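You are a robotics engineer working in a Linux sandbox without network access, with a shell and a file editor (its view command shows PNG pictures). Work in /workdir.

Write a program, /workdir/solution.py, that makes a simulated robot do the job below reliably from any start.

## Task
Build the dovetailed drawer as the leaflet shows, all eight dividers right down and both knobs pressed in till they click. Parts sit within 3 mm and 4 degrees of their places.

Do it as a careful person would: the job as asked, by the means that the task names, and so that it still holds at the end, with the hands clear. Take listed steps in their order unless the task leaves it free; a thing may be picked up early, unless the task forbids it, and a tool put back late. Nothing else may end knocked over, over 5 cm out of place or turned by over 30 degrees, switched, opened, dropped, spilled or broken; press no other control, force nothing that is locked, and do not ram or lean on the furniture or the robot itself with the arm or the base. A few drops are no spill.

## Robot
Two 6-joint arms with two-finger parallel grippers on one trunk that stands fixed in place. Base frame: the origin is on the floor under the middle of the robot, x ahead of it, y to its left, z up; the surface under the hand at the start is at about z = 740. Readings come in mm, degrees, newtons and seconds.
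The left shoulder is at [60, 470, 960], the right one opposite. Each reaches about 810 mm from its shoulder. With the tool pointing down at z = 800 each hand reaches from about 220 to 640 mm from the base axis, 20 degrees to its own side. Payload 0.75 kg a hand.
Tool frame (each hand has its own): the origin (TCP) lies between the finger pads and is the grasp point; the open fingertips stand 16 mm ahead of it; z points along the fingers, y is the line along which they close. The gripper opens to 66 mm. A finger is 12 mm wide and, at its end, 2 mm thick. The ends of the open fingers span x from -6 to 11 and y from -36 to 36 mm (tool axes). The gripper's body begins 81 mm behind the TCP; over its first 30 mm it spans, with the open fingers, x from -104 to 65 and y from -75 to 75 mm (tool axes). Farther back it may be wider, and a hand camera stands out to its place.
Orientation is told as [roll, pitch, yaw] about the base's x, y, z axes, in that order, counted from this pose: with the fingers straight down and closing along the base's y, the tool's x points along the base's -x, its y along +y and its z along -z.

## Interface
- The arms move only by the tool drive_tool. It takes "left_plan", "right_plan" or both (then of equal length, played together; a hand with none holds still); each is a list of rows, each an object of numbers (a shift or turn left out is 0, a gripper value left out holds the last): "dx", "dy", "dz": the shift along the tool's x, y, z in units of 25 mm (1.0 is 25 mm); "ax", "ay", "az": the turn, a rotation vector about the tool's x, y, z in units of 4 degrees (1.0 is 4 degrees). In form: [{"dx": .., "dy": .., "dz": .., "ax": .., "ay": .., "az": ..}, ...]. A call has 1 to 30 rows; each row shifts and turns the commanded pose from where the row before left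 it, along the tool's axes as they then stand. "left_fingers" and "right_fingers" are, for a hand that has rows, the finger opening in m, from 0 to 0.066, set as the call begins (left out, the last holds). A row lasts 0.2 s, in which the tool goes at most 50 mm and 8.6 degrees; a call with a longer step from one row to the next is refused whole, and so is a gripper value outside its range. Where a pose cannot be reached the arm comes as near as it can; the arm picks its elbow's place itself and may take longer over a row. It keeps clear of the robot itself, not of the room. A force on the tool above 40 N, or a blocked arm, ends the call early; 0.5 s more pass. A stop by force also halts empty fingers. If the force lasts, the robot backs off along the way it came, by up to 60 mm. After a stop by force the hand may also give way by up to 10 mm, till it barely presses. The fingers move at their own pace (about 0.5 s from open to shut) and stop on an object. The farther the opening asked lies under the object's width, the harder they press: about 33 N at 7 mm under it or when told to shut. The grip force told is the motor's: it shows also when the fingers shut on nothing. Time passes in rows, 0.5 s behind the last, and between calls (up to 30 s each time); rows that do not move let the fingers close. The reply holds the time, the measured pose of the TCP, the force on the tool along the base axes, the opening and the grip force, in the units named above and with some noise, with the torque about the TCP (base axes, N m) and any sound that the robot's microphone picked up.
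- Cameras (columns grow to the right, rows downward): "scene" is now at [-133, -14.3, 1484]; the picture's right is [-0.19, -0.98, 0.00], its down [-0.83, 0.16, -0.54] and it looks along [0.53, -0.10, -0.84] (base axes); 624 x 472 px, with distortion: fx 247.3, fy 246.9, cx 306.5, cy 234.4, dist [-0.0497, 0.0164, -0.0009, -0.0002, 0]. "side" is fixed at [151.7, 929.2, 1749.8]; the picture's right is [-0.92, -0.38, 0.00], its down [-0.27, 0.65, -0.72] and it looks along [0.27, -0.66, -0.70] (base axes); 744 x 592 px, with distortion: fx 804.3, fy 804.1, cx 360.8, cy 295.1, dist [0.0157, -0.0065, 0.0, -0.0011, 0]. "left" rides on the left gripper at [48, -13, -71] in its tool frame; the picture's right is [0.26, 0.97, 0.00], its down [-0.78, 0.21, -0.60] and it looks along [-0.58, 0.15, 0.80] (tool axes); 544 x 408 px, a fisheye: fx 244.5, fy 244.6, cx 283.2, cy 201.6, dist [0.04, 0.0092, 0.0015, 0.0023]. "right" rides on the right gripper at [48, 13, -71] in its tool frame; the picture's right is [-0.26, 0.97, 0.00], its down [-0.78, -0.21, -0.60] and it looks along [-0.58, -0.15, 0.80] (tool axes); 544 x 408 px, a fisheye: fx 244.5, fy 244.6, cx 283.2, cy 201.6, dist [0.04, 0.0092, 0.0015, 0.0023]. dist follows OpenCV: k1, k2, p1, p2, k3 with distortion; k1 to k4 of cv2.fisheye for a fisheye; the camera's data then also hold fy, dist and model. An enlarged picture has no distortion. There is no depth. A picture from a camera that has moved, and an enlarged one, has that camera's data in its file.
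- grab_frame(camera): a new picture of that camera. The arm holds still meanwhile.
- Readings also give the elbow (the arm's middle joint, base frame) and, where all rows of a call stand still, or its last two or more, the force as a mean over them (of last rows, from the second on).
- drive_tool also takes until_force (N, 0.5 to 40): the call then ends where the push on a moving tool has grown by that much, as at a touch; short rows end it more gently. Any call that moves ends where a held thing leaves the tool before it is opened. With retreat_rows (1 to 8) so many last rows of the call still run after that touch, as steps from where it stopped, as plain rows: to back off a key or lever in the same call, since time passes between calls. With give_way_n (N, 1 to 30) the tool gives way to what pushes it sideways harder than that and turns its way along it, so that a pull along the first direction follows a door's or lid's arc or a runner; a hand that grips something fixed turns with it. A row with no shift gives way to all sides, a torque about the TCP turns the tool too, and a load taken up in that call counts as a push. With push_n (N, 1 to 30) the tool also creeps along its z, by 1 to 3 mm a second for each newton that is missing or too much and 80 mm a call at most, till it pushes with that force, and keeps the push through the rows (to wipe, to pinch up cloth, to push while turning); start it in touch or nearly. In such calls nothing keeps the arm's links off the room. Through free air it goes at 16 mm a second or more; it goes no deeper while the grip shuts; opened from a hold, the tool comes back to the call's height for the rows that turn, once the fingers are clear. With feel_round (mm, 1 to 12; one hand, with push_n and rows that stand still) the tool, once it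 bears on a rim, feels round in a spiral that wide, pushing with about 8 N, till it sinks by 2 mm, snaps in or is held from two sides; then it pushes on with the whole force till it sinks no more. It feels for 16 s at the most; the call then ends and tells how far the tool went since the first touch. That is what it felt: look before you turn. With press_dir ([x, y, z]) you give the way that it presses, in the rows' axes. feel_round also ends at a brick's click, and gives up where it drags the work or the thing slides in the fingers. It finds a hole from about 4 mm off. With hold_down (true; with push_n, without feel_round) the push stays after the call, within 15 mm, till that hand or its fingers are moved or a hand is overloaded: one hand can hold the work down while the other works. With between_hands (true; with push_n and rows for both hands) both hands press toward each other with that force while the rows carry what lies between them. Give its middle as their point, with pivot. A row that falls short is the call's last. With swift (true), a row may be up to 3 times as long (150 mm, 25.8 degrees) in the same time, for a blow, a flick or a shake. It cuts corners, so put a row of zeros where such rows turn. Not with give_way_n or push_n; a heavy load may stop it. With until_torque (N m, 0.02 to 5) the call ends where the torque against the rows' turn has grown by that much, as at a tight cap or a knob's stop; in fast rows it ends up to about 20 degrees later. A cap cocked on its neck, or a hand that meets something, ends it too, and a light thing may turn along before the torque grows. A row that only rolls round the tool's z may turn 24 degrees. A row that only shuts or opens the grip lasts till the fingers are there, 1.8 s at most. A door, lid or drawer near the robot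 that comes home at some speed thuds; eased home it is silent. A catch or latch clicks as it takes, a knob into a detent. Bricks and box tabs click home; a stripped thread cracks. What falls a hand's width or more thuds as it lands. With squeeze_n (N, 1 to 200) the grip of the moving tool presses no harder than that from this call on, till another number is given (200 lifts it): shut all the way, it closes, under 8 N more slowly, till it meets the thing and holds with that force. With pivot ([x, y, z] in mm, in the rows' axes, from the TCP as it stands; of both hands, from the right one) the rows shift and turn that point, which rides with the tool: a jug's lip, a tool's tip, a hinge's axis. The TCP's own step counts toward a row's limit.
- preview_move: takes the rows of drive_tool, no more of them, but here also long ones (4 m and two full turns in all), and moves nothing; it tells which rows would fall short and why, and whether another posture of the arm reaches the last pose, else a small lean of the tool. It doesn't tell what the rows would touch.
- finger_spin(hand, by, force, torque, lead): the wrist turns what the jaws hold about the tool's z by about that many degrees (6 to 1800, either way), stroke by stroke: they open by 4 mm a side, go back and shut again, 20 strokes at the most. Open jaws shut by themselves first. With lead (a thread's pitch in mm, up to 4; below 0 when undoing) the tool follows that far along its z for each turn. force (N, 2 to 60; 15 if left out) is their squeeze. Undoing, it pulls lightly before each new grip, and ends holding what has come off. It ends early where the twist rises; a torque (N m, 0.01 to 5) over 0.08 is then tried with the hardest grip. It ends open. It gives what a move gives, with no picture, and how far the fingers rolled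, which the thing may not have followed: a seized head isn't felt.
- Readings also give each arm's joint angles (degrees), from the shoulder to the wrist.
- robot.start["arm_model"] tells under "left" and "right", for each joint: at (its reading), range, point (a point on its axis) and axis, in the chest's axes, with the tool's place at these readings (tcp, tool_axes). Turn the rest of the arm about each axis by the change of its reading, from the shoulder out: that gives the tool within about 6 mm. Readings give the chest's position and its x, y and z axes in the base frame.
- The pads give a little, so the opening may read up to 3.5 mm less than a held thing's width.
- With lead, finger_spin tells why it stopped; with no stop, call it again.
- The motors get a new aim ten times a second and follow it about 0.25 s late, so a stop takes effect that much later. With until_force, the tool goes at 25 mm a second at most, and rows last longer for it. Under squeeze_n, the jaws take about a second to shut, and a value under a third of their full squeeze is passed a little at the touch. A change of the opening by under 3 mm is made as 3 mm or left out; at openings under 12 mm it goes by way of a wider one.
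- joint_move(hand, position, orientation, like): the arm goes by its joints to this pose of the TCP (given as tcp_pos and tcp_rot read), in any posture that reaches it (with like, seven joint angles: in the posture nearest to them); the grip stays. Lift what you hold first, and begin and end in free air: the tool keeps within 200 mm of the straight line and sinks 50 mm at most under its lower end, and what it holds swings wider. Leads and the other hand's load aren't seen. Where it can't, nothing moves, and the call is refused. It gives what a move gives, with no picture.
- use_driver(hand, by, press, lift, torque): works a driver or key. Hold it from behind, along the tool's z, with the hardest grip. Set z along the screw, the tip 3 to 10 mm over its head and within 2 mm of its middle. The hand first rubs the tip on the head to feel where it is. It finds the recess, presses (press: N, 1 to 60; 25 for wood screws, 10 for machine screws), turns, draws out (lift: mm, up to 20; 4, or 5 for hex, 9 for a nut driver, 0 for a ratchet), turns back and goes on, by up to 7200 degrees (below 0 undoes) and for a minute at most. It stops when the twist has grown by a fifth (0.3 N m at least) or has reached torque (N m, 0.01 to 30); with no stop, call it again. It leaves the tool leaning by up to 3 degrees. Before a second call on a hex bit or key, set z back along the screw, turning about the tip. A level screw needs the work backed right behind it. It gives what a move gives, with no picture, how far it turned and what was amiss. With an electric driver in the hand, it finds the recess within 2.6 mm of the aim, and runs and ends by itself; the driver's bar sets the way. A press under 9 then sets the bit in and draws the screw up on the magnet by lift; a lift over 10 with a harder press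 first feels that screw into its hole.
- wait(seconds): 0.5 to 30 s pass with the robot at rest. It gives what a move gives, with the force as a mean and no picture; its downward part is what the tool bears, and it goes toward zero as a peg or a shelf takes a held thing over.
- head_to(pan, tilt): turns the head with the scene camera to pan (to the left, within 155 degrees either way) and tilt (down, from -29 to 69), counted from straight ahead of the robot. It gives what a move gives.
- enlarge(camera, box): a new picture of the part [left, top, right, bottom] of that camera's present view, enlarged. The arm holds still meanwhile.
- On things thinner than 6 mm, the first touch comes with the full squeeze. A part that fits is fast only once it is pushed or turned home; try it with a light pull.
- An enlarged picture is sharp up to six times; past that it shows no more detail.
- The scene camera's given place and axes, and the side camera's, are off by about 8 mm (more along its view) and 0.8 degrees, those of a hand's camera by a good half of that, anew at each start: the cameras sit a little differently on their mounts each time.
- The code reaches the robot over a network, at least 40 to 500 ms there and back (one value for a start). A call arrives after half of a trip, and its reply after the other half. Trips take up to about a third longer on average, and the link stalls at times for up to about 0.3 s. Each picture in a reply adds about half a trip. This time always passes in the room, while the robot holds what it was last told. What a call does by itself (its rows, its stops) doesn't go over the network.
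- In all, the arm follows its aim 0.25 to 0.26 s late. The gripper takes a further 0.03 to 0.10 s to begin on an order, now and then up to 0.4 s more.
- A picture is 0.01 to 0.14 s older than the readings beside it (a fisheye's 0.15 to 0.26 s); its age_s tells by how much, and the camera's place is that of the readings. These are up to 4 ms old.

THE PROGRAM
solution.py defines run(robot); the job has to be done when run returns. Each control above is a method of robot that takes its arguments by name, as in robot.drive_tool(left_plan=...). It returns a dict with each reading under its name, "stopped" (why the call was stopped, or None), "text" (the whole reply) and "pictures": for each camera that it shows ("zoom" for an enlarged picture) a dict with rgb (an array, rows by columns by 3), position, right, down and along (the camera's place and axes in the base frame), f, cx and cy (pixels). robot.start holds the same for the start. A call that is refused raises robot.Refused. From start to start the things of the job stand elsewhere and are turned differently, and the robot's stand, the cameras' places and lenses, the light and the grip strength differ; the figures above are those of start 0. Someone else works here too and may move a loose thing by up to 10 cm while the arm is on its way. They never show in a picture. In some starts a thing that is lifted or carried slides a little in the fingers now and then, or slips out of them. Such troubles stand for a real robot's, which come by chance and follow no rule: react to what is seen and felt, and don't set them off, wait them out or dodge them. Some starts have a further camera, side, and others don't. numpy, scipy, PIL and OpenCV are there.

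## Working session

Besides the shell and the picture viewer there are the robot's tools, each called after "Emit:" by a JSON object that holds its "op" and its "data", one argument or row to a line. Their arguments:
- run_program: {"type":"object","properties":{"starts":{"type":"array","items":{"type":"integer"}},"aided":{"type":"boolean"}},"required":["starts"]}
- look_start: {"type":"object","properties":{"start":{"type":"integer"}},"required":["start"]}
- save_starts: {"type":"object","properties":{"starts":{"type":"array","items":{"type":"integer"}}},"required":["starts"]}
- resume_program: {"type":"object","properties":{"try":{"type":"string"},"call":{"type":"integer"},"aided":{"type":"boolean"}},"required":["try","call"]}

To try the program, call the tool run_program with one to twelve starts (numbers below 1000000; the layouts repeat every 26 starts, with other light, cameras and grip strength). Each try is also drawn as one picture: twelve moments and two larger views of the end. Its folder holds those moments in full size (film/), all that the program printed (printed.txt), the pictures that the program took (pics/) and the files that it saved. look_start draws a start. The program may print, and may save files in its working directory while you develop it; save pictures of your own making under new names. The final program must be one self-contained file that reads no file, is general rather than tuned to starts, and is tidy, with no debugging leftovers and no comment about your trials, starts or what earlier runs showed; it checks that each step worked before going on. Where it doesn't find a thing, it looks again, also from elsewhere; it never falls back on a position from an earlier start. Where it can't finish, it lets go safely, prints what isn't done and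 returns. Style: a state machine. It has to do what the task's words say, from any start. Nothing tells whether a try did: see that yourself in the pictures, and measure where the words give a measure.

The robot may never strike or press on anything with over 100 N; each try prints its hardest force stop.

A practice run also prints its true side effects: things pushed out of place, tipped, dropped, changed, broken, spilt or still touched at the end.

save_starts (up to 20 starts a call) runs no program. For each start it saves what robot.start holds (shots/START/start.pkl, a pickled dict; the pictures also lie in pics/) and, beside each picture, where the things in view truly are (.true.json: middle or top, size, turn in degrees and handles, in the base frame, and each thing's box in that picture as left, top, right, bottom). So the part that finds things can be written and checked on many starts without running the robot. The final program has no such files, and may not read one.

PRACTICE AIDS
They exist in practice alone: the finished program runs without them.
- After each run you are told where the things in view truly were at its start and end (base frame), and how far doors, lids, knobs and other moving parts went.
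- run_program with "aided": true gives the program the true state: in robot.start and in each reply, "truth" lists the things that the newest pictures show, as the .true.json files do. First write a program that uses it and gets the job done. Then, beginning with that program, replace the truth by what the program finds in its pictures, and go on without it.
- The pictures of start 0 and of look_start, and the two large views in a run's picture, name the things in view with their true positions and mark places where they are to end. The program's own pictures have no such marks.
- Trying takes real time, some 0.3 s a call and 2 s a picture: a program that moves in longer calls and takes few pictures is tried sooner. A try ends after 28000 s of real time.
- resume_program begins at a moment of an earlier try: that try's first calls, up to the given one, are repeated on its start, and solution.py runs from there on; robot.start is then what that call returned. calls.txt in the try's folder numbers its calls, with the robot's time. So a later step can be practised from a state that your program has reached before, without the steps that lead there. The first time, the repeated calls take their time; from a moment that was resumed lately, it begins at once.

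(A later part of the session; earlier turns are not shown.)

```bash
cd /workdir; cat dev/i_build.py
```

```text
# ---------------------------------------------------------------- the job

class Job:
    """A seat in the drawer, given in the bottom's frame, and the part that is to go there."""

    def __init__(self, name, kind, place):
        self.name, self.kind, self.place = name, kind, place
        self.part = self.grasp = self.origin = None
        self.flip = np.eye(4)
        self.troubles = self.mends = 0


def leaflet():
    """The seats in the leaflet's order. The face goes to the robot's right."""
    quarter, front = np.pi / 2, SHOULDER + THICKNESS["face"]
    return ([Job("the far side", "side", flat(SIDE_AT, 0, 0, quarter)),
             Job("the near side", "side", flat(-SIDE_AT, 0, 0, -quarter)),
             Job("the back", "back", flat(0, SHOULDER + THICKNESS["back"] / 2, 0, np.pi)),
             Job("the face", "face", flat(0, -SHOULDER - THICKNESS["face"] / 2, 0))]
            + [Job(f"knob {k + 1}", "knob", flat(x, -front, HOLE_HEIGHT, quarter)) for k, x in enumerate((HOLE_AT, -HOLE_AT))]
            + [Job(f"long divider {k + 1}", "long", flat(0, y, FLOOR)) for k, y in enumerate(LONG_AT)]
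            + [Job(f"short divider {k + 1}", "short", flat(x, 0, FLOOR, quarter)) for k, x in enumerate(SHORT_AT[::-1])])


class Builder:
    """The state machine: each state does a step, checks it, and returns the next state."""

    MOST_TROUBLES, MOST_MENDS, MOST_DRAGS = 10, 4, 12
    SWAY = 2.5

    def __init__(self, robot):
        self.rig = Rig(robot)
        self.bench = Bench(self.rig)
        self.jobs, self.done, self.doubtful, self.arm, self.drags = leaflet(), [], [], None, 0
        self.calibrated = self.inspected = False

    def step(self, state):
        try:
            return state()
        except Trouble as trouble:
            print(f"{self.job.name}: {trouble}")
            self.job.troubles += 1
            if state == self.give_up:
                return None
            return self.recover if self.job.troubles <= self.MOST_TROUBLES else self.give_up

    # ---- helpers

    @property
    def job(self):
        return self.jobs[0] if self.jobs else self.done[-1]

    @property
    def seat(self):
        return self.bench.seat(self.job.kind, self.job.place) @ self.job.flip

    def use(self, arm):
        """Sends the other arm out of the way."""
        if self.arm not in (None, arm):
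            self.arm.travel(self.arm.rest)
        self.arm = arm
        return arm

    def tool_for(self, shift=(0, 0, 0), pitch=0.0):
        """The tool's pose at which the held part lies at its seat, shifted and pitched in the seat's axes."""
        return self.seat @ pose(shift, turn(EY * pitch)) @ inverse(self.arm.grip)

    def offset(self):
        """Where the part lies from its seat, in the seat's axes."""
        T = inverse(self.seat) @ self.job.part.T
        return np.r_[T[:3, 3], turn_of(T)]

    def end_heights(self):
        """How high the part's two ends stand over its seat."""
        half = min(self.job.part.solid.high[0], SIDE_AT)
        return carry(inverse(self.seat) @ self.job.part.T, [(-half, 0, 0), (half, 0, 0)])[:, 2]

    def on_tails(self):
        """Whether the part is a board that has taken both tails; lifting it then would lift the drawer."""
        return (self.job.kind in ("back", "face") and np.linalg.norm(self.offset()[:2]) < 8
                and self.end_heights().max() < WALL - 4)

    def move(self, shift, step=2.0, learning=0.0):
        """Moves the held part to a place near its seat; gives where it has got to."""
        self.arm.line(self.tool_for(shift), step, learning=learning)
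        return self.offset()

    def home_in(self, via, shift, tolerance=0.5):
        self.arm.home_in(self.tool_for(via), self.tool_for(shift), tolerance)

    def look(self):
        """Looks at the held part and the drawer; gives where the part lies from its seat."""
        self.bench.look(self.arm, [self.job.part] + self.bench.built)
        return self.offset()

    def lower(self, heights, across=0.0):
        """Slides the held part down in stages, and wiggles it where it does not follow."""
        for height in heights:
            wiggle = ((0, 0), (0, 1.5), (0, -1.5), (2, 0), (-2, 0), (0, 0))
            if all(self.move((x, across + y, height), 4)[2] > max(height, 0) + 5 for x, y in wiggle):
                raise Trouble("it sticks on the way down")

    def approach(self, body, holds, opening):
        """Takes an empty hand over the easiest of these tool poses, which are in the body's axes; gives it."""
        points = edge_points([other for other in self.bench.bodies if other is not body])

        def cost(arm, hold):
            room = clearance(body.T @ hold, [opening], points)[0]
            return (arm.strain(lifted(body.T @ hold, 60)) + 16 * (1 + hold[2, 2]) + (max(0, 3 - room) / 2) ** 2
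                    + 3 * (arm is not self.arm))

        arm, hold = min(((arm, hold) for arm in self.rig.arms for hold in holds), key=lambda option: cost(*option))
        self.use(arm).travel(arm.overhead(body.T @ hold), opening)
        arm.jump(arm.planned)
        self.bench.look(arm, self.bench.built, need=[body])
        return hold

    # ---- making ready

    def begin(self):
        for arm in self.rig.arms:
            arm.jump(arm.rest)
        return self.survey

    def survey(self):
        for arm in self.rig.arms:
            if apart(arm.pose, arm.rest)[0] > 40:
                arm.travel(arm.rest)
        self.bench.survey()
        if self.arm and self.arm.held:
            return self.bring
        return self.choose if len(self.bench.built) > 1 else self.slide_bottom if self.calibrated else self.calibrate

    def calibrate(self):
        """Each hand looks over the parts from two places; then all that the head has seen is tied to the arms."""
        for arm in self.rig.arms:
            x, y, _ = self.bench.bottom.T[:3, 3]
            for back, aside, height, yaw in ((150, 170, 190, -10), (110, 110, 130, -35)):
                place = flat(max(x - back, 310), y + arm.side * aside, TABLE + height, arm.side * yaw * DEG)
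                self.use(arm).travel(place @ pose(axes=DOWN), 66)
                self.bench.look(arm)
        self.bench.anchor()
        self.calibrated = True
        return self.slide_bottom

    def slide_bottom(self):
        bottom, drag = self.bench.bottom, Sliding(self.bench).plan()
        if drag is None or self.drags >= self.MOST_DRAGS:
            bottom.T = flat(*bottom.T[:3, 3], wrap(yaw_of(bottom.T), np.pi))
            return self.choose
        self.drags += 1
        start, end, expected = drag
        reach = {arm: max(np.linalg.norm((p - arm.chain.shoulder)[:2]) for p in (start, end)) for arm in self.rig.arms}
        arm = self.use(min(reach, key=lambda arm: reach[arm] - 25 * (arm is self.arm)))
        outward = np.arctan2(*((start + end) / 2 - arm.chain.shoulder)[1::-1])
        axes = turn(EZ * outward) @ turn(-EY * np.arcsin(max(0, reach[arm] - 555) / 216)) @ DOWN
        touch = pose(start, axes) @ pose(-EZ * TIP)
        arm.travel(arm.overhead(touch), opening=0)
        self.bench.look(arm, [bottom])
        arm.line(lifted(touch, 12))
        arm.line(lifted(touch, 3), 5, learning=0)
        arm.send([arm.aim] * 4, push_n=12)
        shares = np.linspace(0, 1, int(np.linalg.norm(end - start) / 8) + 3)[1:]
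        arm.send([pose((end - start) * share) @ arm.aim for share in np.r_[shares, 1]], push_n=12)
        arm.back_off(EZ * 100)
        bottom.T = expected
        self.bench.locate([bottom], 60)
        return self.slide_bottom

    # ---- fetching a part

    def choose(self):
        if not self.jobs:
            return self.inspect
        job, bench = self.job, self.bench
        if job.part in bench.built:
            return self.revisit
        return self.plan_grasp([part for part in bench.bodies if part.kind == job.kind and part not in bench.built])

    def plan_grasp(self, parts):
        """Takes the part that is easiest to bring; of two, it also minds which is left for the next seat."""
        def plan(part, job):
            return Grasp.plan(self.rig.arms, part, self.bench.seat(job.kind, job.place), self.bench.bodies)

        grasps = [plan(part, self.job) for part in parts]
        costs = np.array([grasp.cost for grasp in grasps])
        if len(parts) == 2:
            costs += [plan(part, self.jobs[1]).cost for part in parts[::-1]]
        self.job.grasp, self.job.part = grasps[costs.argmin()], parts[costs.argmin()]
        if self.job.grasp.cost >= Grasp.HOPELESS:
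            raise Trouble("no hand can take it")
        return self.reach

    def reach(self):
        part, grasp = self.job.part, self.job.grasp
        arm = self.use(grasp.arm)
        arm.travel(arm.overhead(part.T @ grasp.hold), grasp.opening)
        arm.jump(arm.planned)
        group = self.bench.group_of(part)
        unsettled = self.job.troubles and group[0].kind in STANDS
        self.bench.look(arm, group, {part: leeway(np.array([7, 1, 0.5]), np.array([3, 0, 0.5]))} if unsettled else {}, [part])
        return self.take

    def take(self):
        arm, job, part, grasp = self.arm, self.job, self.job.part, self.job.grasp
        above = part.corners()[:, 2].max() + 6 - arm.lowest(part.T @ grasp.hold)
        arm.line(lifted(part.T @ grasp.hold, above), 10)
        doubt = leeway(np.array([1.5, 0.5, 0]), np.array([0, 0, 0.3]))
        self.bench.look(arm, doubts={part: doubt}, need=self.bench.group_of(part))
        arm.home_in(lifted(part.T @ grasp.hold, 7), lifted(part.T @ grasp.hold, job.troubles % 3), 1.4, 3)
        arm.set_fingers(0)
        if not arm.grips(part):
            raise Trouble("the fingers have missed it")
        if part not in self.bench.built:
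            job.origin = self.bench.group_of(part), part.T
        self.bench.take_out(part)
        arm.held, arm.grip, job.flip = part, inverse(grasp.hold), grasp.flip
        if self.on_tails():
            return self.lower_board
        self.lift_out()
        self.bench.look(arm)
        return self.bring

    def lift_out(self):
        """Lifts the held part; a side or a knob at its seat is first drawn back."""
        arm, outward = self.arm, dict(side=-EY, knob=-EX).get(self.job.kind)
        if outward is not None and np.linalg.norm(self.offset()[:3]) < 14:
            arm.line(pose(self.seat[:3, :3] @ outward * 16) @ arm.pose, 3, learning=0)
        arm.line(arm.overhead(arm.pose), 10, learning=0)

    def bring(self):
        arm, kind = self.arm, self.job.kind
        shift = dict(side=-20 * EY, knob=-30 * EX, back=-10 * EY, face=-10 * EY).get(kind, np.zeros(3))
        arm.travel(arm.overhead(self.tool_for(shift)))
        self.look()
        return dict(side=self.stand_side, back=self.start_board, face=self.start_board, knob=self.start_knob,
                    long=self.start_divider, short=self.start_divider)[kind]

    # ---- fitting it

    def stand_side(self):
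        """Standing by itself, the side has its groove at just the tongue's height."""
        self.move((0, -16, 9), 10, 0.3)
        self.look()
        self.home_in((0, -13, 8), (0, -9, 3), 0.7)
        if self.move((0, -8, -2), 1.5)[2] > 4:
            raise Trouble("it does not come down on the table")
        return self.release

    def start_board(self):
        along = (0, 1.5, -1.5)[self.job.troubles % 3]
        self.move((along, -5, WALL + 10), 6, 0.3)
        self.look()
        self.home_in((along, -3.5, WALL + 10), (along, -0.6, WALL + 2.5))
        self.move((along, -0.2, WALL - 10), 1.5)
        self.look()
        return self.lower_board if self.on_tails() else self.catch_second_tail

    def catch_second_tail(self):
        """Where the sides stand a little too far apart, the board draws the one that it has caught to the other."""
        for along in (2, 4, -2):
            first, second = self.end_heights()
            if min(first, second) > WALL - 3:
                break
            toward = np.sign(second - first)
            for shift in (self.offset()[0], toward * along):
                self.arm.line(self.tool_for((shift, -0.2, WALL - 1), -toward * 7 / SIDE_AT), 1.0, learning=0)
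            self.move((toward * along, -0.2, WALL - 10), 1.5)
            self.look()
            if self.on_tails():
                return self.lower_board
        raise Trouble("it stands on the tails")

    def lower_board(self):
        """On the way the board draws the sides out a little, as it would else catch on the bottom's edge."""
        self.lower([height for height in (36, 26) if height < self.offset()[2]] + [17], -0.5)
        corners = carry(inverse(self.seat) @ self.bench.bottom.T, box((-115, 115), (-SHOULDER, SHOULDER), [0]))
        gap = corners[:, 1].min() - self.job.part.solid.high[1]
        across = self.move((0, min(0, gap) - 3.5 - self.job.troubles % 3, 17), 1)[1] + 1.2
        self.move((0, across, 17), 1)
        self.lower((6, -2), across)
        self.move((0, 3, -1), 1)
        self.look()
        if self.end_heights().max() > 3:
            raise Trouble("it is not down")
        return self.release

    def start_divider(self):
        """One end goes first while the wrist sways, so that each end finds its groove under a light load."""
        arm, rim = self.arm, WALL - FLOOR
        lead = np.sign((self.seat[:3, 3] - arm.chain.shoulder) @ self.seat[:3, 0]) * (-1) ** (self.job.troubles // 2)

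        def swayed(along, sway, height):
            T = self.tool_for((along * lead, 0, rim + height), lead * 5 / self.job.part.solid.high[0])
            wrist = T[:3, 3] - arm.chain.palm * T[:3, 2]
            return about(wrist, self.seat[:3, 0] * sway * self.SWAY / (wrist[2] - TABLE - WALL)) @ T

        arm.line(swayed(-2, -1, 14), 6)
        self.look()
        arm.home_in(swayed(-2, -1, 14), swayed(-0.6, -1, 8), 0.8)
        for k, height in enumerate(range(5, -14, -3)):
            arm.line(swayed(np.interp(height, (-2, 2), (1.2, -0.6)), (-1) ** k, height), 1.0, learning=0)
            if self.offset()[2] > rim + height + 9:
                raise Trouble("it stands on the rim")
        self.look()
        if self.end_heights().max() > rim - 4:
            raise Trouble("one end stands on the rim")
        return self.lower_divider

    def lower_divider(self):
        self.lower((20, 8, -3))
        self.look()
        if self.end_heights().max() > 8:
            raise Trouble("it is not down")
        return self.release

    def start_knob(self):
        self.move((-22, 0, 5), 10, 0.3)
        for _ in range(2):
            self.look()
            self.home_in((-21, 0, 2), (-13, 0, 0))
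        self.move((0, 0, 0), 1.5)
        offset = self.look()
        if offset[0] < -5 or np.hypot(*offset[1:3]) > 2:
            raise Trouble("the peg has missed the hole")
        return self.release

    def release(self):
        arm, job = self.arm, self.job
        arm.set_fingers(job.grasp.release)
        arm.held, job.part.place, job.mends = None, job.place @ job.flip, 0
        self.bench.built.append(job.part)
        arm.line(arm.overhead(arm.pose), 10)
        return self.check

    # ---- checking it, and pushing it home

    def revisit(self):
        """Takes a hand back over a part that is in the drawer."""
        if apart(self.arm.pose, self.seat)[0] > 170:
            self.approach(self.job.part, leanings((0, 0, WALL)), self.arm.opening)
        return self.check

    def check(self):
        job, part, bench = self.job, self.job.part, self.bench
        if job.kind == "side":
            part.T, doubt = flat(*part.T[:2, 3], TABLE, yaw_of(part.T)), leeway(np.array([1.5, 3, 0]), np.array([0, 0, 1]))
        elif job.kind == "knob":
            doubt = leeway(np.array([5, 0.5, 0.5]), 1)
        else:
            doubt = leeway(np.array([1, 1, 3 + 0.6 * abs(self.offset()[2])]), np.array([0, 1.5, 0.4]))
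        bench.look(self.arm, bench.built, {part: doubt}, [part])
        mend = self.mend_for()
        if mend and mend != self.retake and job.mends < self.MOST_MENDS:
            job.mends += 1
            return mend
        if mend and not self.inspected:
            return self.retake
        if mend:
            self.doubtful.append(job)
        bench.confirm(part)
        self.done.append(self.jobs.pop(0))
        return self.choose

    def mend_for(self):
        """The state that brings a part home from where it lies; None if it is home."""
        kind, (along, across, height, _, _, yaw) = self.job.kind, self.offset()
        if kind == "side":
            if abs(along) > 5:
                return self.retake
            if abs(yaw) > 0.5 * DEG and across > -3.5:
                return self.slide_side
            return self.push_wall if across < -1.5 - 0.3 * self.job.mends else None
        if kind == "knob":
            return self.retake if along < -9 or np.hypot(across, height) > 3 else self.pinch_knob if along < -0.7 else None
        highest = self.end_heights().max()
        if highest > 2 + 0.5 * self.job.mends:
            return self.press_down if highest < self.job.part.solid.high[2] - 4 else self.retake
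        return self.push_wall if kind == "face" and self.job.mends == 0 and self.bench.slack() > 2.3 else None

    def push_wall(self):
        """One fingertip pushes low on the outside, while the other stays clear of what is inside.

        The trunk leaves no room to push on the near side, so the bottom is pushed into it from the far side."""
        part, bench, (along, across) = self.job.part, self.bench, self.offset()[:2]
        wall, height, roll = (bench.built[1], 8, 9) if part.kind == "side" else (part, 28, 32)
        outside = wall.solid.low[1]
        hold = self.approach(wall, leanings((0, outside - 7, height), roll, 33), 66)
        arm, start = self.arm, wall.T @ hold
        arm.line(lifted(start, 12), 10, learning=0.7)
        arm.line(start, 4)
        arm.line(pose(wall.T[:3, 1] * (13 - across)) @ start, 1.5, learning=0)
        pushed = (arm.pose[:3, 3] - start[:3, 3]) @ wall.T[:3, 1] - 7
        arm.line(pose(-wall.T[:3, 1] * 12) @ arm.planned, 3, learning=0)
        arm.line(arm.overhead(arm.planned), 10)
        put(bench.built, pose(wall.T[:3, 1] * max(0, pushed + across * (wall is part))) @ bench.bottom.T)
        part.T = self.seat @ pose(EX * along)
        return self.check

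    def slide_side(self):
        """A corner of the tongue stands on the root of a tail: the side is drawn along till the corner drops in."""
        side, way = self.job.part, -np.sign(self.offset()[5])
        opening = THICKNESS["side"] + 16
        hold = self.approach(side, [hold for hold, _ in Grasp.holds("side")], opening)
        arm = self.arm
        arm.line(lifted(side.T @ hold, 12), 10, learning=0.7)
        arm.line(side.T @ hold, 4)
        arm.set_fingers(0)
        arm.line(side.T @ pose((4 * way, -0.3, -1.5)) @ hold, 0.8, learning=0)
        arm.line(self.seat @ pose((3 * way, 3.5, -1.5)) @ hold, 0.8, learning=0)
        arm.set_fingers(opening)
        arm.line(arm.overhead(arm.planned), 10)
        side.T = self.seat
        put(self.bench.built, pose(side.T[:3, 1] * 1.5) @ self.bench.bottom.T)
        return self.check

    def pinch_knob(self):
        """One finger goes inside the face and one behind the knob, so that the drawer isn't pushed along."""
        knob = self.job.part
        middle = (THICKNESS["face"] - self.offset()[0] + knob.solid.low[0]) / 2 + 1
        knob.T = self.seat @ pose(EX * self.offset()[0])
        hold = self.approach(knob, [flat(middle, 0, 0, np.pi / 2) @ T for T in leanings((0, 0, -6))], 66)
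        self.arm.line(knob.T @ hold, 6)
        self.arm.set_fingers(0, 6)
        self.arm.set_fingers(66)
        self.arm.line(self.arm.overhead(self.arm.planned), 10)
        knob.T = self.seat
        return self.check

    def press_down(self):
        """The shut fingers press on the higher end, or near the middle."""
        part, (first, second) = self.job.part, self.end_heights()
        along = 19.5 if abs(first - second) < 3 else np.sign(second - first) * (58 if part.kind == "short" else 98)
        top = (along, 0, part.solid.high[2])
        hold = self.approach(part, [flat(*top, np.pi / 2) @ T for T in leanings((0, 0, 0))] + leanings(top), 0)
        self.arm.line(lifted(part.T @ hold, 10), 10, learning=0.7)
        self.arm.line(lifted(part.T @ hold, 2), 3, learning=0)
        self.arm.send([self.arm.aim] * 15, push_n=15)
        self.arm.back_off(EZ * 90)
        part.T = between(part.T, self.seat, 0.7)
        return self.check

    def retake(self):
        print(f"{self.job.name}: it is not at its seat")
        self.job.troubles += 1
        return self.plan_grasp([self.job.part]) if self.job.troubles <= self.MOST_TROUBLES else self.give_up

    # ---- ending, and getting out of trouble

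    def inspect(self):
        """Checks the boards, knobs and dividers once more, now that all are in; the face comes last."""
        if self.inspected:
            return self.finish
        self.inspected, self.jobs, self.done = True, self.done[:3:-1] + self.done[2:4], self.done[:2]
        for job in self.jobs:
            job.mends = 0
        return self.choose

    def finish(self):
        self.use(None)
        print("Not sure to be home: " + ", ".join(job.name for job in self.doubtful) if self.doubtful else "The drawer is built.")
        return None

    def recover(self):
        """Takes the hand, with what it holds, out of the work the way it came; then tries again."""
        arm = self.arm
        if arm is None:
            return self.survey
        if arm.held and not arm.grips(arm.held):
            group, arm.held.T = self.job.origin
            if not group:
                self.bench.groups.append(group)
            group.append(arm.held)
            arm.held = None
        if arm.held and self.on_tails():
            return self.lower_board if self.job.troubles % 3 else self.release
        if arm.held:
            self.lift_out()
        else:
            if arm.opening > 3 and arm.squeeze > 5:
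                arm.set_fingers(arm.opening + 12)
            arm.line(arm.overhead(arm.pose), 6, learning=0)
        arm.jump(arm.planned)
        return self.bring if arm.held and self.job.troubles % 3 else self.survey

    def give_up(self):
        print("Not done: " + ", ".join(job.name for job in self.jobs))
        return None


def run(robot):
    builder = Builder(robot)
    state = builder.begin
    while state:
        state = builder.step(state)
```

```bash
cd /workdir; cat dev/a_head.py dev/b_shapes.py
```

```text
"""Builds the dovetailed drawer of the leaflet with two arms.

Every part is a known solid. Its place is found by fitting the solid's edges to the pictures of the
head camera and the hand cameras; a held part is brought over its seat by looking at both together.
Lengths are in mm and angles in radians, unless a name says otherwise. Poses are 4 x 4 matrices.
"""
import cv2
import numpy as np
from scipy.spatial import ConvexHull
from scipy.spatial.transform import Rotation

DEG = np.pi / 180
EX, EY, EZ = np.eye(3)
TABLE = 740.0


# ---------------------------------------------------------------- poses

def turn(vector):
    """Rotation matrix of a rotation vector."""
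    return cv2.Rodrigues(np.asarray(vector, float))[0]


def turn_of(matrix):
    """Rotation vector of a rotation matrix (or of a pose)."""
    return Rotation.from_matrix(matrix[:3, :3]).as_rotvec()


def pose(place=(0, 0, 0), axes=np.eye(3)):
    out = np.eye(4)
    out[:3, :3], out[:3, 3] = axes, place
    return out


def flat(x, y, z, yaw=0.0):
    return pose((x, y, z), turn(EZ * yaw))


def lifted(T, height):
    return pose(EZ * height) @ T


def about(point, vector):
    """The motion that turns by a rotation vector about a point."""
    axes = turn(vector)
    return pose(point - axes @ point, axes)


def inverse(T):
    return np.linalg.inv(T)


def carry(T, points):
    return np.asarray(points, float) @ T[:3, :3].T + T[:3, 3]


def yaw_of(T):
    return np.arctan2(T[1, 0], T[0, 0])


def wrap(angle, period=2 * np.pi):
    return (angle + period / 2) % period - period / 2


def unit(v):
    return v / (np.linalg.norm(v, axis=-1, keepdims=True) + 1e-12)


def between(A, B, share):
    """The pose that lies this share of the way from A to B."""
    return pose(A[:3, 3] + share * (B[:3, 3] - A[:3, 3]),
                turn(share * turn_of(B[:3, :3] @ A[:3, :3].T)) @ A[:3, :3])


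def apart(A, B):
    """Distance and angle between two poses."""
    return np.linalg.norm(A[:3, 3] - B[:3, 3]), np.linalg.norm(turn_of(A[:3, :3] @ B[:3, :3].T))


def nudged(T, step):
    """The pose moved by a shift and a turn in the base's axes."""
    return pose(T[:3, 3] + step[:3], turn(step[3:]) @ T[:3, :3])


def twist(A, B):
    """Shift and turn from one pose to another, in the base's axes."""
    return np.r_[B[:3, 3] - A[:3, 3], turn_of(B[:3, :3] @ A[:3, :3].T)]


# ---------------------------------------------------------------- solids

class Solid:
    """A union of convex pieces, with points spread along its outer edges."""

    STEP = 1.5

    def __init__(self, pieces, rings=(), edges=True, top=None):
        self.corners = [np.array(p, float) for p in pieces]
        hulls = [ConvexHull(c) for c in self.corners]
        planes = [h.equations[np.unique(h.equations.round(4), axis=0, return_index=True)[1]] for h in hulls]
        self.planes = np.vstack(planes)
        self.first = np.cumsum([0] + [len(p) for p in planes[:-1]])
        cloud = np.vstack(self.corners)
        self.low, self.high = cloud.min(0), cloud.max(0)
        self.top = top or self.high[2]
        if edges:
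            rows = [self.true_edges(np.concatenate([self.edge_points(h) for h in hulls]))]
            rows += [self.ring_points(*ring) for ring in rings]
            self.point, self.along, self.normal1, self.normal2, self.into1, self.into2 = \
                np.concatenate(rows).transpose(1, 0, 2)
            self.rank = (np.arange(len(self.point)) * 0.618034) % 1

    def edge_points(self, hull):
        rows = []
        for i, simplex in enumerate(hull.simplices):
            for k, j in enumerate(hull.neighbors[i]):
                n1, n2 = hull.equations[i, :3], hull.equations[j, :3]
                if j < i or n1 @ n2 > 0.9999:
                    continue
                a, b = hull.points[np.delete(simplex, k)]
                count = max(1, round(np.linalg.norm(b - a) / self.STEP))
                into1, into2 = -unit(n2 - n1 * (n1 @ n2)), -unit(n1 - n2 * (n1 @ n2))
                rows += [(a + (b - a) * (s + 0.5) / count, unit(b - a), n1, n2, into1, into2) for s in range(count)]
        return np.array(rows)

    def true_edges(self, rows):
        """Drops the points where another piece covers an edge or carries one of its faces on."""
        point, _, n1, n2, into1, into2 = rows.transpose(1, 0, 2)
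        probes = [point - 0.3 * into1 - 0.02 * n1, point - 0.3 * into2 - 0.02 * n2, point + 0.2 * unit(n1 + n2)]
        return rows[np.all([self.depth(p) > 0 for p in probes], axis=0)]

    @staticmethod
    def ring_points(centre, normal, radius):
        """The rim of a round hole in a face."""
        angle = np.arange(24)[:, None] * np.pi / 12
        out = np.cos(angle) * EZ + np.sin(angle) * np.cross(normal, EZ)
        face = np.tile(normal, (24, 1))
        return np.stack([centre + radius * out, np.cross(face, out), face, face, out, -out], axis=1)

    def depth(self, points):
        """About the distance of points from the solid; below 0 inside."""
        height = points @ self.planes[:, :3].T + self.planes[:, 3]
        return np.maximum.reduceat(height, self.first, axis=1).min(1)

    def first_hit(self, eye, points, grow=0.0):
        """Where the rays from the eye through the points enter the solid (1 is at the point)."""
        out = np.full(len(points), np.inf)
        rays = points - eye
        with np.errstate(divide="ignore", invalid="ignore"):
            a, b = (self.low - grow - 0.1 - eye) / rays, (self.high + grow + 0.1 - eye) / rays
            near = np.maximum(np.minimum(a, b).max(1), 0) < np.maximum(a, b).min(1)
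            if near.any():
                slope = rays[near] @ self.planes[:, :3].T + 1e-12
                cut = (grow - self.planes[:, 3] - self.planes[:, :3] @ eye) / slope
                enter = np.maximum.reduceat(np.where(slope < 0, cut, -np.inf), self.first, axis=1)
                leave = np.minimum.reduceat(np.where(slope > 0, cut, np.inf), self.first, axis=1)
                out[near] = np.where((enter < leave) & (enter > 0), enter, np.inf).min(1)
        return out


def box(xs, ys, zs):
    return [(x, y, z) for x in xs for y in ys for z in zs]


def spans(start, end, centres, width):
    """What is left of start..end between cuts of this width."""
    marks = [start] + [c + s * width / 2 for c in centres for s in (-1, 1)] + [end]
    return list(zip(marks[::2], marks[1::2]))


def mirrored(pieces):
    return pieces + [[(-x, y, z) for x, y, z in piece] for piece in pieces]


# A board's frame lies in the middle of its underside, with x along it and y toward its grooves.
WALL, FLOOR, DIVIDER = 56.0, 11.0, 38.0
SIDE_AT, SHOULDER = 121.0, 75.0
LONG_AT, SHORT_AT = np.arange(-1, 2) * 39.0, np.arange(-2, 3) * 118 / 3
HOLE_AT, HOLE_HEIGHT, PEG = 59.0, 29.0, 11.0
SLOT_PITCH, SLOT_FLOOR = 35.0, 8.0
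TIP = 16.0
THICKNESS = dict(side=12.0, back=16.0, face=18.0, long=6.0, short=6.0, knob=24.0)


def bottom_solid():
    across = (-SHOULDER, SHOULDER)
    tongues = box((-118.8, 118.8), across, (6, FLOOR)) + box((-120, 120), across, (7, FLOOR - 1))
    return Solid([box((-115, 115), across, (0, 6)), tongues])


def side_solid():
    def wall(start, end, ys, foot):
        return box((start, end), ys, (foot, WALL - 5)) + box(np.clip((start, end), -73.3, 73.3), ys, [WALL])

    pieces = [box((-SHOULDER, SHOULDER), (-6, 6), (0, 5.6)), wall(-SHOULDER, SHOULDER, (-6, 0.6), 0),
              wall(-SHOULDER, SHOULDER, (-6, 3), 11.4)]
    pieces += [wall(start, end, (-6, 6), 11.4) for start, end in spans(-SHOULDER, SHOULDER, LONG_AT, 7)]
    tail = box([73.3], (-2.95, 2.95), (0, WALL - 5)) + box([84], (-5.6, 5.6), (0, WALL - 5))
    tail += box([73.3], (-1.75, 1.75), [WALL]) + box([82.4], (-3.95, 3.95), [WALL])
    return Solid(pieces + mirrored([tail]))


def board_solid(thickness, rings=()):
    """The back or the face."""
    t, z = thickness / 2, (0, WALL)
    floor = t - 9.4
    pieces = [box((-140, 140), (-t, floor), z), box((-100, 100), (-t, t - 3), z)]
    pieces += [box(x, (-t, t), z) for x in spans(-100, 100, SHORT_AT, 7)]
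    cheeks = [box([SIDE_AT + s * 3.8], [t], z) + box([SIDE_AT + s * 6.2], [floor], z) + box([end], (floor, t), z)
              for s, end in ((-1, 100), (1, 140))]
    return Solid(pieces + mirrored(cheeks), rings)


def divider_solid(half, notches, notched_on_top):
    t, c = (-3, 3), 1.45
    pieces = [box((-half, half), t, (c, 18.5)) + box((c - half, half - c), t, [0])]
    pieces += [box((a, b), t, (18.5, DIVIDER - c)) + box((a + c, b - c), t, [DIVIDER])
               for a, b in spans(-half, half, notches, 6.9)]
    return Solid(pieces if notched_on_top else [[(x, y, DIVIDER - z) for x, y, z in p] for p in pieces])


def slots(count):
    return (np.arange(count) - (count - 1) / 2) * SLOT_PITCH


def holder_solid(half, count):
    edge = slots(count)[-1] + 16
    ribs = [box((-half, half), y, (0, 18)) for y in spans(-edge, edge, slots(count), 7)]
    return Solid([box((-half, half), (-edge, edge), (0, SLOT_FLOOR))] + ribs)


def knob_solid():
    """Along x, the peg ahead; the origin is where the peg leaves the flange."""
    profile = [[(PEG, 3.4), (PEG - 1.6, 5), (0, 5)], [(0, 12), (-3, 12), (-7, 7)], [(-7, 7), (-11, 7)],
               [(-11, 7), (-16, 12), (-22, 12), (-26, 8)]]
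    angles = np.arange(24) * np.pi / 12
    return Solid([[(x, r * np.cos(a), r * np.sin(a)) for x, r in part for a in angles] for part in profile])


def tray_solid():
    rails = [box((-24, 24), (y - 2, y + 2), (8, 13)) for y in (-43, -17, 17, 43)]
    return Solid([box((-28, 28), (-60, 60), (0, 8))] + rails, top=8)


def finger_corners(side):
    """In the tool's axes, with the pad at y = 0: the blade, and the knuckle behind it."""
    blade = box((-2.4, 7.5), (0, 1.7 * side), [TIP]) + box((-24.3, 19.6), (6 * side, 28.5 * side), [-45])
    return blade, box((-25, 28), (6 * side, 35 * side), (-81, -40))


def finger_solid(side):
    """The blade alone, with the edges of its front part."""
    solid = Solid(finger_corners(side)[:1])
    solid.rank[solid.point[:, 2] < -35] = np.inf
    return solid


def shade(*pieces):
    """A solid that only hides things or stands in the way."""
    return Solid(pieces, edges=False)


BLADES = {side: finger_solid(side) for side in (-1, 1)}
FINGERS = {side: shade(*finger_corners(side)) for side in (-1, 1)}
PALM = shade(box((-35, 35), (-75, 75), (-111, -81)), box((-104, -35), (-30, 30), (-135, -81)),
             box((-40, 65), (-40, 40), (-215, -83)))
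LINK = shade(box((-35, 35), (-40, 40), (-30, 330)))
DECK = shade(box((-300, 178), (-700, 700), (700, 832)))
SOLIDS = dict(
    bottom=bottom_solid(), side=side_solid(), back=board_solid(THICKNESS["back"]),
    face=board_solid(THICKNESS["face"], [(np.array([x, -9, HOLE_HEIGHT]), -EY, 5.0) for x in (-HOLE_AT, HOLE_AT)]),
    long=divider_solid(117.6, SHORT_AT, True), short=divider_solid(77.7, LONG_AT, False), knob=knob_solid(),
    long_holder=holder_solid(100, 3), short_holder=holder_solid(65, 5), tray=tray_solid())


class Body:
    """A solid at a place."""

    def __init__(self, kind, T, solid=None):
        self.kind, self.T, self.solid = kind, T, solid or SOLIDS[kind]

    def corners(self, margin=0.0):
        return carry(self.T, box(*np.c_[self.solid.low - margin, self.solid.high + margin]))
```

```bash
cd /workdir; cat dev/c_vision.py
```

```text
# ---------------------------------------------------------------- pictures

class Frame:
    """A pose that a fit may move, such as a camera's; pictures taken from one place share it."""

    def __init__(self, T):
        self.T = T


def camera_pose(picture):
    axes = np.array([picture["right"], picture["down"], picture["along"]]).T
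    return pose(picture["position"], Rotation.from_matrix(axes).as_matrix())


class View:
    """One picture with its lens. Screens are bodies that may hide things, but are not looked for."""

    def __init__(self, picture, camera, screens=()):
        self.camera, self.screens = camera, list(screens)
        self.rgb = cv2.GaussianBlur(picture["rgb"].astype(np.float32), (0, 0), 0.6)
        self.height, self.width = self.rgb.shape[:2]
        self.focal = np.array([picture["f"], picture.get("fy", picture["f"])])
        self.centre = np.array([picture["cx"], picture["cy"]]) + PIXEL_SHIFT
        self.model, self.dist = picture.get("model"), picture.get("dist")
        self.chamfer = None

    def pixels(self, points):
        """Columns and rows of base-frame points; far outside the picture for what the lens can't see."""
        x, y, z = carry(inverse(self.camera.T), points).T
        k = self.dist
        if self.model == "fisheye":
            radius = np.hypot(x, y) + 1e-9
            angle = np.arctan2(radius, z)
            seen = angle < 66 * DEG
            scale = angle * np.polyval([k[3], k[2], k[1], k[0], 1], angle ** 2) / radius
            x, y = x * scale, y * scale
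        else:
            seen = np.hypot(x, y) < 2.5 * z
            x, y = x / np.where(seen, z, 1e3), y / np.where(seen, z, 1e3)
            if self.model == "radial":
                r2 = x * x + y * y
                gain = np.polyval([k[4], k[1], k[0], 1], r2)
                x, y = (x * gain + 2 * k[2] * x * y + k[3] * (r2 + 2 * x * x),
                        y * gain + k[2] * (r2 + 2 * y * y) + 2 * k[3] * x * y)
        return np.where(seen[:, None], np.c_[x, y] * self.focal + self.centre, -1e4)

    def slopes(self, points):
        """How the pixels move with the points: n x 2 x 3."""
        here = self.pixels(points)
        return np.stack([self.pixels(points + 0.01 * e) - here for e in np.eye(3)], axis=2).clip(-1, 1) * 100

    def inside(self, uv, margin=0):
        return ((uv >= margin) & (uv < np.array([self.width, self.height]) - 1 - margin)).all(-1)

    def colours(self, uv):
        """The picture at pixels given as rows x columns x 2."""
        uv = uv.astype(np.float32)
        return cv2.remap(self.rgb, uv[..., 0], uv[..., 1], cv2.INTER_LINEAR, borderMode=cv2.BORDER_REPLICATE)

    def edge_distances(self):
        """Pixels to the nearest edge, by its sort (outline, lit crease) and by the way that it faces."""
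        if self.chamfer is None:
            smooth = cv2.GaussianBlur(self.rgb, (0, 0), 0.7)
            maps = []
            for feature, least in ((woodness(smooth), 0.03), (np.log(smooth.sum(2) + 60), 0.025)):
                gx, gy = (cv2.Sobel(feature, cv2.CV_32F, i, 1 - i) * 125 for i in (1, 0))
                found = cv2.Canny(gx.astype(np.int16), gy.astype(np.int16), least * 700, least * 1000, L2gradient=True) > 0
                facing = np.arctan2(-gy[found], -gx[found])
                for k in range(FACINGS):
                    blank = np.ones(found.shape, np.uint8)
                    blank[found] = np.abs(wrap(facing - k * 2 * np.pi / FACINGS)) > 22 * DEG
                    distance = cv2.distanceTransform(blank, cv2.DIST_L2, 3)
                    distance[[0, -1]] = distance[:, [0, -1]] = 255
                    maps.append(np.minimum(distance, 255).astype(np.uint8))
            self.chamfer = np.array(maps)
        return self.chamfer

    def hits(self, bodies, points, grow=0.0):
        eye = self.camera.T[:3, 3]
        out = np.full(len(points), np.inf)
        for body in bodies:
            back = inverse(body.T)
            out = np.minimum(out, body.solid.first_hit(carry(back, eye), carry(back, points), grow))
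        return out


PIXEL_SHIFT = -0.5
FACINGS = 16


def woodness(rgb):
    """Higher on every wood, pale or dark, than on the grey table and the robot."""
    rgb = rgb + 15
    return np.log(rgb[..., 0] / rgb[..., 2]) + 0.3 * np.log(rgb.sum(-1))


class Edges:
    """The points of a body's edges that a view should show, and the edges that it shows near them."""

    OUTLINE, LIT, OTHER = range(3)

    def __init__(self, view, body, others, spacing):
        self.view, self.body = view, body
        solid, axes, eye = body.solid, body.T[:3, :3], view.camera.T[:3, 3]
        sight = unit(carry(inverse(body.T), eye) - solid.point)
        facing1, facing2 = (sight * solid.normal1).sum(1), (sight * solid.normal2).sum(1)
        bend = (solid.normal1 * solid.normal2).sum(1)
        outline = np.minimum(facing1, facing2) < 0
        crease = ((bend < 0.85) | (bend > 0.9999)) & (body.kind != "finger")
        keep = (np.maximum(facing1, facing2) > 0) & (outline | crease)
        points = carry(body.T, solid.point)
        uv = view.pixels(points)
        step = view.pixels(points + solid.along @ axes.T * 0.01) - uv
        length = np.linalg.norm(step, axis=1) * 100 * solid.STEP
        index = np.flatnonzero(keep & view.inside(uv, 4) & (solid.rank * spacing < length) & (length < 100))
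        bodies = [body] + [b for b in others if b is not body]
        reach = np.linalg.norm(points[index] - eye, axis=1)
        index = index[(view.hits(bodies, points[index], -0.1) > 1 - 0.5 / reach)
                      & (view.hits(view.screens, points[index]) > 1)]

        # The normal points away from the face that is seen (of an outline) or lit (of a crease).
        up1, up2 = solid.normal1[index] @ axes[2], solid.normal2[index] @ axes[2]
        outline = outline[index]
        first = np.where(outline, facing1[index] > facing2[index], up1 >= up2)
        into = np.where(first[:, None], solid.into1[index], solid.into2[index]) @ axes.T
        points, slopes = points[index], view.slopes(points[index])
        normal = unit(step[index][:, ::-1] * (1, -1))
        normal *= -np.sign(np.einsum("ni,nij,nj->n", normal, slopes, into) + 1e-9)[:, None]
        across = np.einsum("ni,nij->nj", normal, slopes)
        beyond = points + across * 3 / ((across ** 2).sum(1, keepdims=True) + 1e-9)
        clear = np.isinf(view.hits(bodies, beyond))
        lit = ~outline & ((np.abs(up1 - up2) > 0.5) | (bend[index] > 0.9999))
        self.sort = np.where(outline & clear, self.OUTLINE, np.where(lit, self.LIT, self.OTHER))
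        self.local, self.normal, self.origin = solid.point[index], normal, uv[index]
        self.scale, self.facing = np.linalg.norm(across, axis=1), unit(across)

    def __len__(self):
        return len(self.local)

    def points(self):
        return carry(self.body.T, self.local)

    def search(self, radius):
        """Finds the four clearest edges across each point, within so many pixels."""
        steps = np.arange(-radius - 2, radius + 3)
        line = self.origin[:, None] + steps[:, None] * self.normal[:, None]
        tangent = self.normal[:, None, ::-1] * (1, -1)
        rgb = sum(self.view.colours(line + k * tangent) for k in (-1.5, 0, 1.5)) / 3
        change = rgb[:, :-2] - rgb[:, 2:]
        size = np.linalg.norm(change, axis=2)
        level = np.linalg.norm(rgb[:, 1:-1], axis=2) + 60
        light = rgb.sum(2)
        wood = -light if self.body.kind == "finger" else woodness(rgb)
        agree = np.select([self.sort[:, None] == self.OUTLINE, self.sort[:, None] == self.LIT],
                          [wood[:, :-4] > wood[:, 4:], light[:, :-4] > light[:, 4:]], True)
        before, here, after = size[:, :-2], size[:, 1:-1], size[:, 2:]
        contrast = here / level[:, 1:-1]
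        strength = contrast ** 2 / (contrast ** 2 + 0.08 ** 2) * np.where(agree, 1, 0.1)
        strength *= (here >= before) & (here > after) & self.view.inside(line[:, 2:-2], 1)
        offset = steps[2:-2] + 0.5 * (before - after) / (before - 2 * here + after - 1e-6)
        best = np.argsort(-strength, axis=1)[:, :4]
        self.strength = np.take_along_axis(strength, best, 1)
        self.offset = np.where(self.strength > 0, np.take_along_axis(offset, best, 1), 1e3)

    def misses(self):
        """Pixels from each point to each of the edges found across it."""
        return self.offset - ((self.view.pixels(self.points()) - self.origin) * self.normal).sum(1)[:, None]

    def support(self, tolerance=1.0):
        """From 0 to 1 for each point: how well the picture bears it out."""
        width = np.maximum(tolerance, 0.25 * self.scale)[:, None]
        return (self.strength * np.exp(-0.5 * (self.misses() / width) ** 2)).max(1)


def leeway(shift=0.0, turn_deg=0.0):
    """Freedoms along and about three axes, each column as long as its likely size."""
    sizes = np.r_[np.ones(3) * shift, np.ones(3) * turn_deg * DEG]
    return np.diag(sizes)[:, sizes > 0]


class Fit:
    """Moves bodies and cameras, within given freedoms, till the bodies' edges lie on the pictures' edges."""

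    def __init__(self, views, bodies, others=()):
        self.views, self.bodies = list(views), list(bodies)
        self.everything = self.bodies + [b for b in others if b not in self.bodies]
        self.groups, self.home, self.edges, self.frames = [], {}, [], []
        self.value, self.covariance = np.zeros(0), np.zeros((0, 0))

    def free(self, members, frame, freedoms):
        """Lets the members move together in the frame's axes; gives the place of the new unknowns."""
        columns = slice(len(self.value), len(self.value) + freedoms.shape[1])
        self.groups.append((list(members), frame.copy(), freedoms, columns))
        self.value = np.r_[self.value, np.zeros(freedoms.shape[1])]
        for member in members:
            self.home.setdefault(member, member.T)
        return columns

    def slide(self, members, shift, yaw_deg):
        """Lets the members move together on the table."""
        T = self.home.get(members[0], members[0].T)
        frame = flat(*T[:3, 3], yaw_of(T))
        return self.free(members, frame, leeway(np.r_[np.ones(2) * shift, 0], np.array([0, 0, yaw_deg])))

    def apply(self, value):
        """Groups that were named first carry those named later."""
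        self.value, self.frames = value, []
        moved = {member: np.eye(4) for member in self.home}
        for members, frame, freedoms, columns in self.groups:
            twist = freedoms @ value[columns]
            motion = frame @ pose(twist[:3], turn(twist[3:])) @ inverse(frame)
            self.frames.append(moved[members[0]] @ frame @ pose(twist[:3]))
            for member in members:
                moved[member] = moved[member] @ motion
        for member, motion in moved.items():
            member.T = motion @ self.home[member]

    def undo(self):
        self.apply(np.zeros(len(self.value)))

    def motion(self, points, body, camera=None):
        """How points of the body move against the camera with each freedom: n x 3 x freedoms."""
        out = np.zeros((len(points), 3, len(self.value)))
        for (members, _, freedoms, columns), frame in zip(self.groups, self.frames):
            sign = (body in members) - (camera in members)
            if sign:
                shifts, spins = frame[:3, :3] @ freedoms[:3], frame[:3, :3] @ freedoms[3:]
                swing = np.cross(spins.T, (points - frame[:3, 3])[:, None]).transpose(0, 2, 1)
                out[:, :, columns] = sign * (shifts + swing)
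        return out

    def gather(self, spacing):
        self.apply(self.value)
        found = [Edges(view, body, self.everything, spacing) for view in self.views for body in self.bodies]
        self.edges = [e for e in found if len(e)]
        return bool(self.edges)

    def pixel_motion(self, edges):
        points = edges.points()
        return edges.view.slopes(points) @ self.motion(points, edges.body, edges.view.camera)

    def seek(self, count=3000, tolerances=(10, 6, 4, 2.5), first=None):
        """A coarse search over the whole of the freedoms (or of the first ones), by a swarm of guesses."""
        if not self.gather(9):
            return self
        tables, stiffness = [], 0
        stride = 1 + sum(len(e) for e in self.edges) // 700
        for edges in self.edges:
            use = np.flatnonzero(edges.sort != Edges.OTHER)[::stride]
            layer = np.round(np.arctan2(edges.normal[use, 1], edges.normal[use, 0]) / (2 * np.pi) * FACINGS)
            J = self.pixel_motion(edges)[use, :, :first].astype(np.float32)
            if edges.body.kind == "finger":
                layer = (layer + FACINGS / 2) % FACINGS + FACINGS
            else:
                layer = layer % FACINGS + FACINGS * edges.sort[use]
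            tables.append((edges.view, layer.astype(int), edges.origin[use], J))
            across = np.einsum("ni,nij->nj", edges.normal[use], J)
            stiffness = stiffness + across.T @ across
        total = max(1, sum(len(table[1]) for table in tables))
        dice, start = np.random.default_rng(0), self.value[:first]
        swarm = dice.normal(size=(count, len(start))) * dice.uniform(0.3, 1.5, (count, 1))
        swarm[0] = start
        for tolerance in tolerances:
            score = -0.003 * (swarm ** 2).sum(1) * total
            step = (swarm - start).astype(np.float32).T
            for view, layer, origin, J in tables:
                u = (origin[:, :1] + 0.5 + J[:, 0] @ step).clip(0, view.width - 1).astype(int)
                v = (origin[:, 1:] + 0.5 + J[:, 1] @ step).clip(0, view.height - 1).astype(int)
                worth = np.maximum(0, 1 - np.arange(256, dtype=np.float32) / tolerance)
                score += worth[view.edge_distances()[layer[:, None], v, u]].sum(0)
            best = swarm[np.argsort(-score)[:40]]
            spread = np.linalg.inv(2 * np.eye(len(start)) + stiffness / total / (0.4 * tolerance) ** 2)
            noise = dice.normal(size=(count // 3, len(start))) @ np.linalg.cholesky(spread).T
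            swarm = np.vstack([best, best[np.arange(len(noise)) % len(best)] + noise * dice.uniform(0.2, 1, (len(noise), 1))])
        self.apply(np.r_[swarm[0], self.value[len(start):]])
        return self

    def refine(self, widths=(6, 3, 1.5, 0.8)):
        """Pulls each point to the edges near it, with a reach (in pixels) that narrows step by step."""
        self.covariance = np.eye(len(self.value))
        for stage, width in enumerate(widths):
            if stage in (0, len(widths) - 2):
                if not self.gather(5):
                    return self
                for edges in self.edges:
                    edges.search(int(2.5 * width + 3))
            rows = [np.einsum("ni,nij->nj", e.normal, self.pixel_motion(e)) for e in self.edges]
            for _ in range(5):
                normal, pull = np.eye(len(self.value)), -self.value
                for edges, J in zip(self.edges, rows):
                    reach = np.maximum(width, 0.2 * edges.scale)
                    miss = edges.misses()
                    odds = edges.strength * np.exp(-0.5 * (miss / reach[:, None]) ** 2)
                    odds /= odds.sum(1, keepdims=True) + 0.15
                    trust = np.where(edges.sort == Edges.OTHER, 0.15, 0.3) / reach ** 2
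                    normal += (J.T * (trust * odds.sum(1))) @ J
                    pull += J.T @ (trust * (odds * miss).sum(1))
                self.apply(self.value + np.linalg.solve(normal, pull))
            self.covariance = np.linalg.inv(normal)
        return self

    def solve(self, first=None, bias=0.0):
        """Refines both from the start and from a search, and keeps the better; the bias favours the first."""
        results = []
        for search in (False, True):
            self.undo()
            fit = self.seek(first=first).refine() if search else self.refine((3, 2, 1.2, 0.8))
            results.append((fit.support()[0] - 0.001 * self.value @ self.value - bias * search,
                            self.value, self.edges, self.covariance))
        _, value, self.edges, self.covariance = max(results, key=lambda result: result[0])
        self.apply(value)
        return self

    def support(self, bodies=None, view=None):
        """The share of the expected edge points that the pictures bear out, and their number."""
        parts = [e.support() for e in self.edges if (bodies is None or e.body in bodies) and view in (None, e.view)]
        scores = np.concatenate(parts) if parts else np.zeros(0)
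        return scores.sum() / max(len(scores), 1), len(scores)

    def placed(self, bodies):
        """The support of the edges that fix the bodies' place along the first of them, or across it: the lesser."""
        parts = [e for e in self.edges if e.body in bodies]
        if not parts:
            return 0.6
        weights = (np.vstack([e.facing for e in parts]) @ bodies[0].T[:3, :2]) ** 2
        return ((np.concatenate([e.support() for e in parts]) @ weights + 3) / (weights.sum(0) + 5)).min()
```

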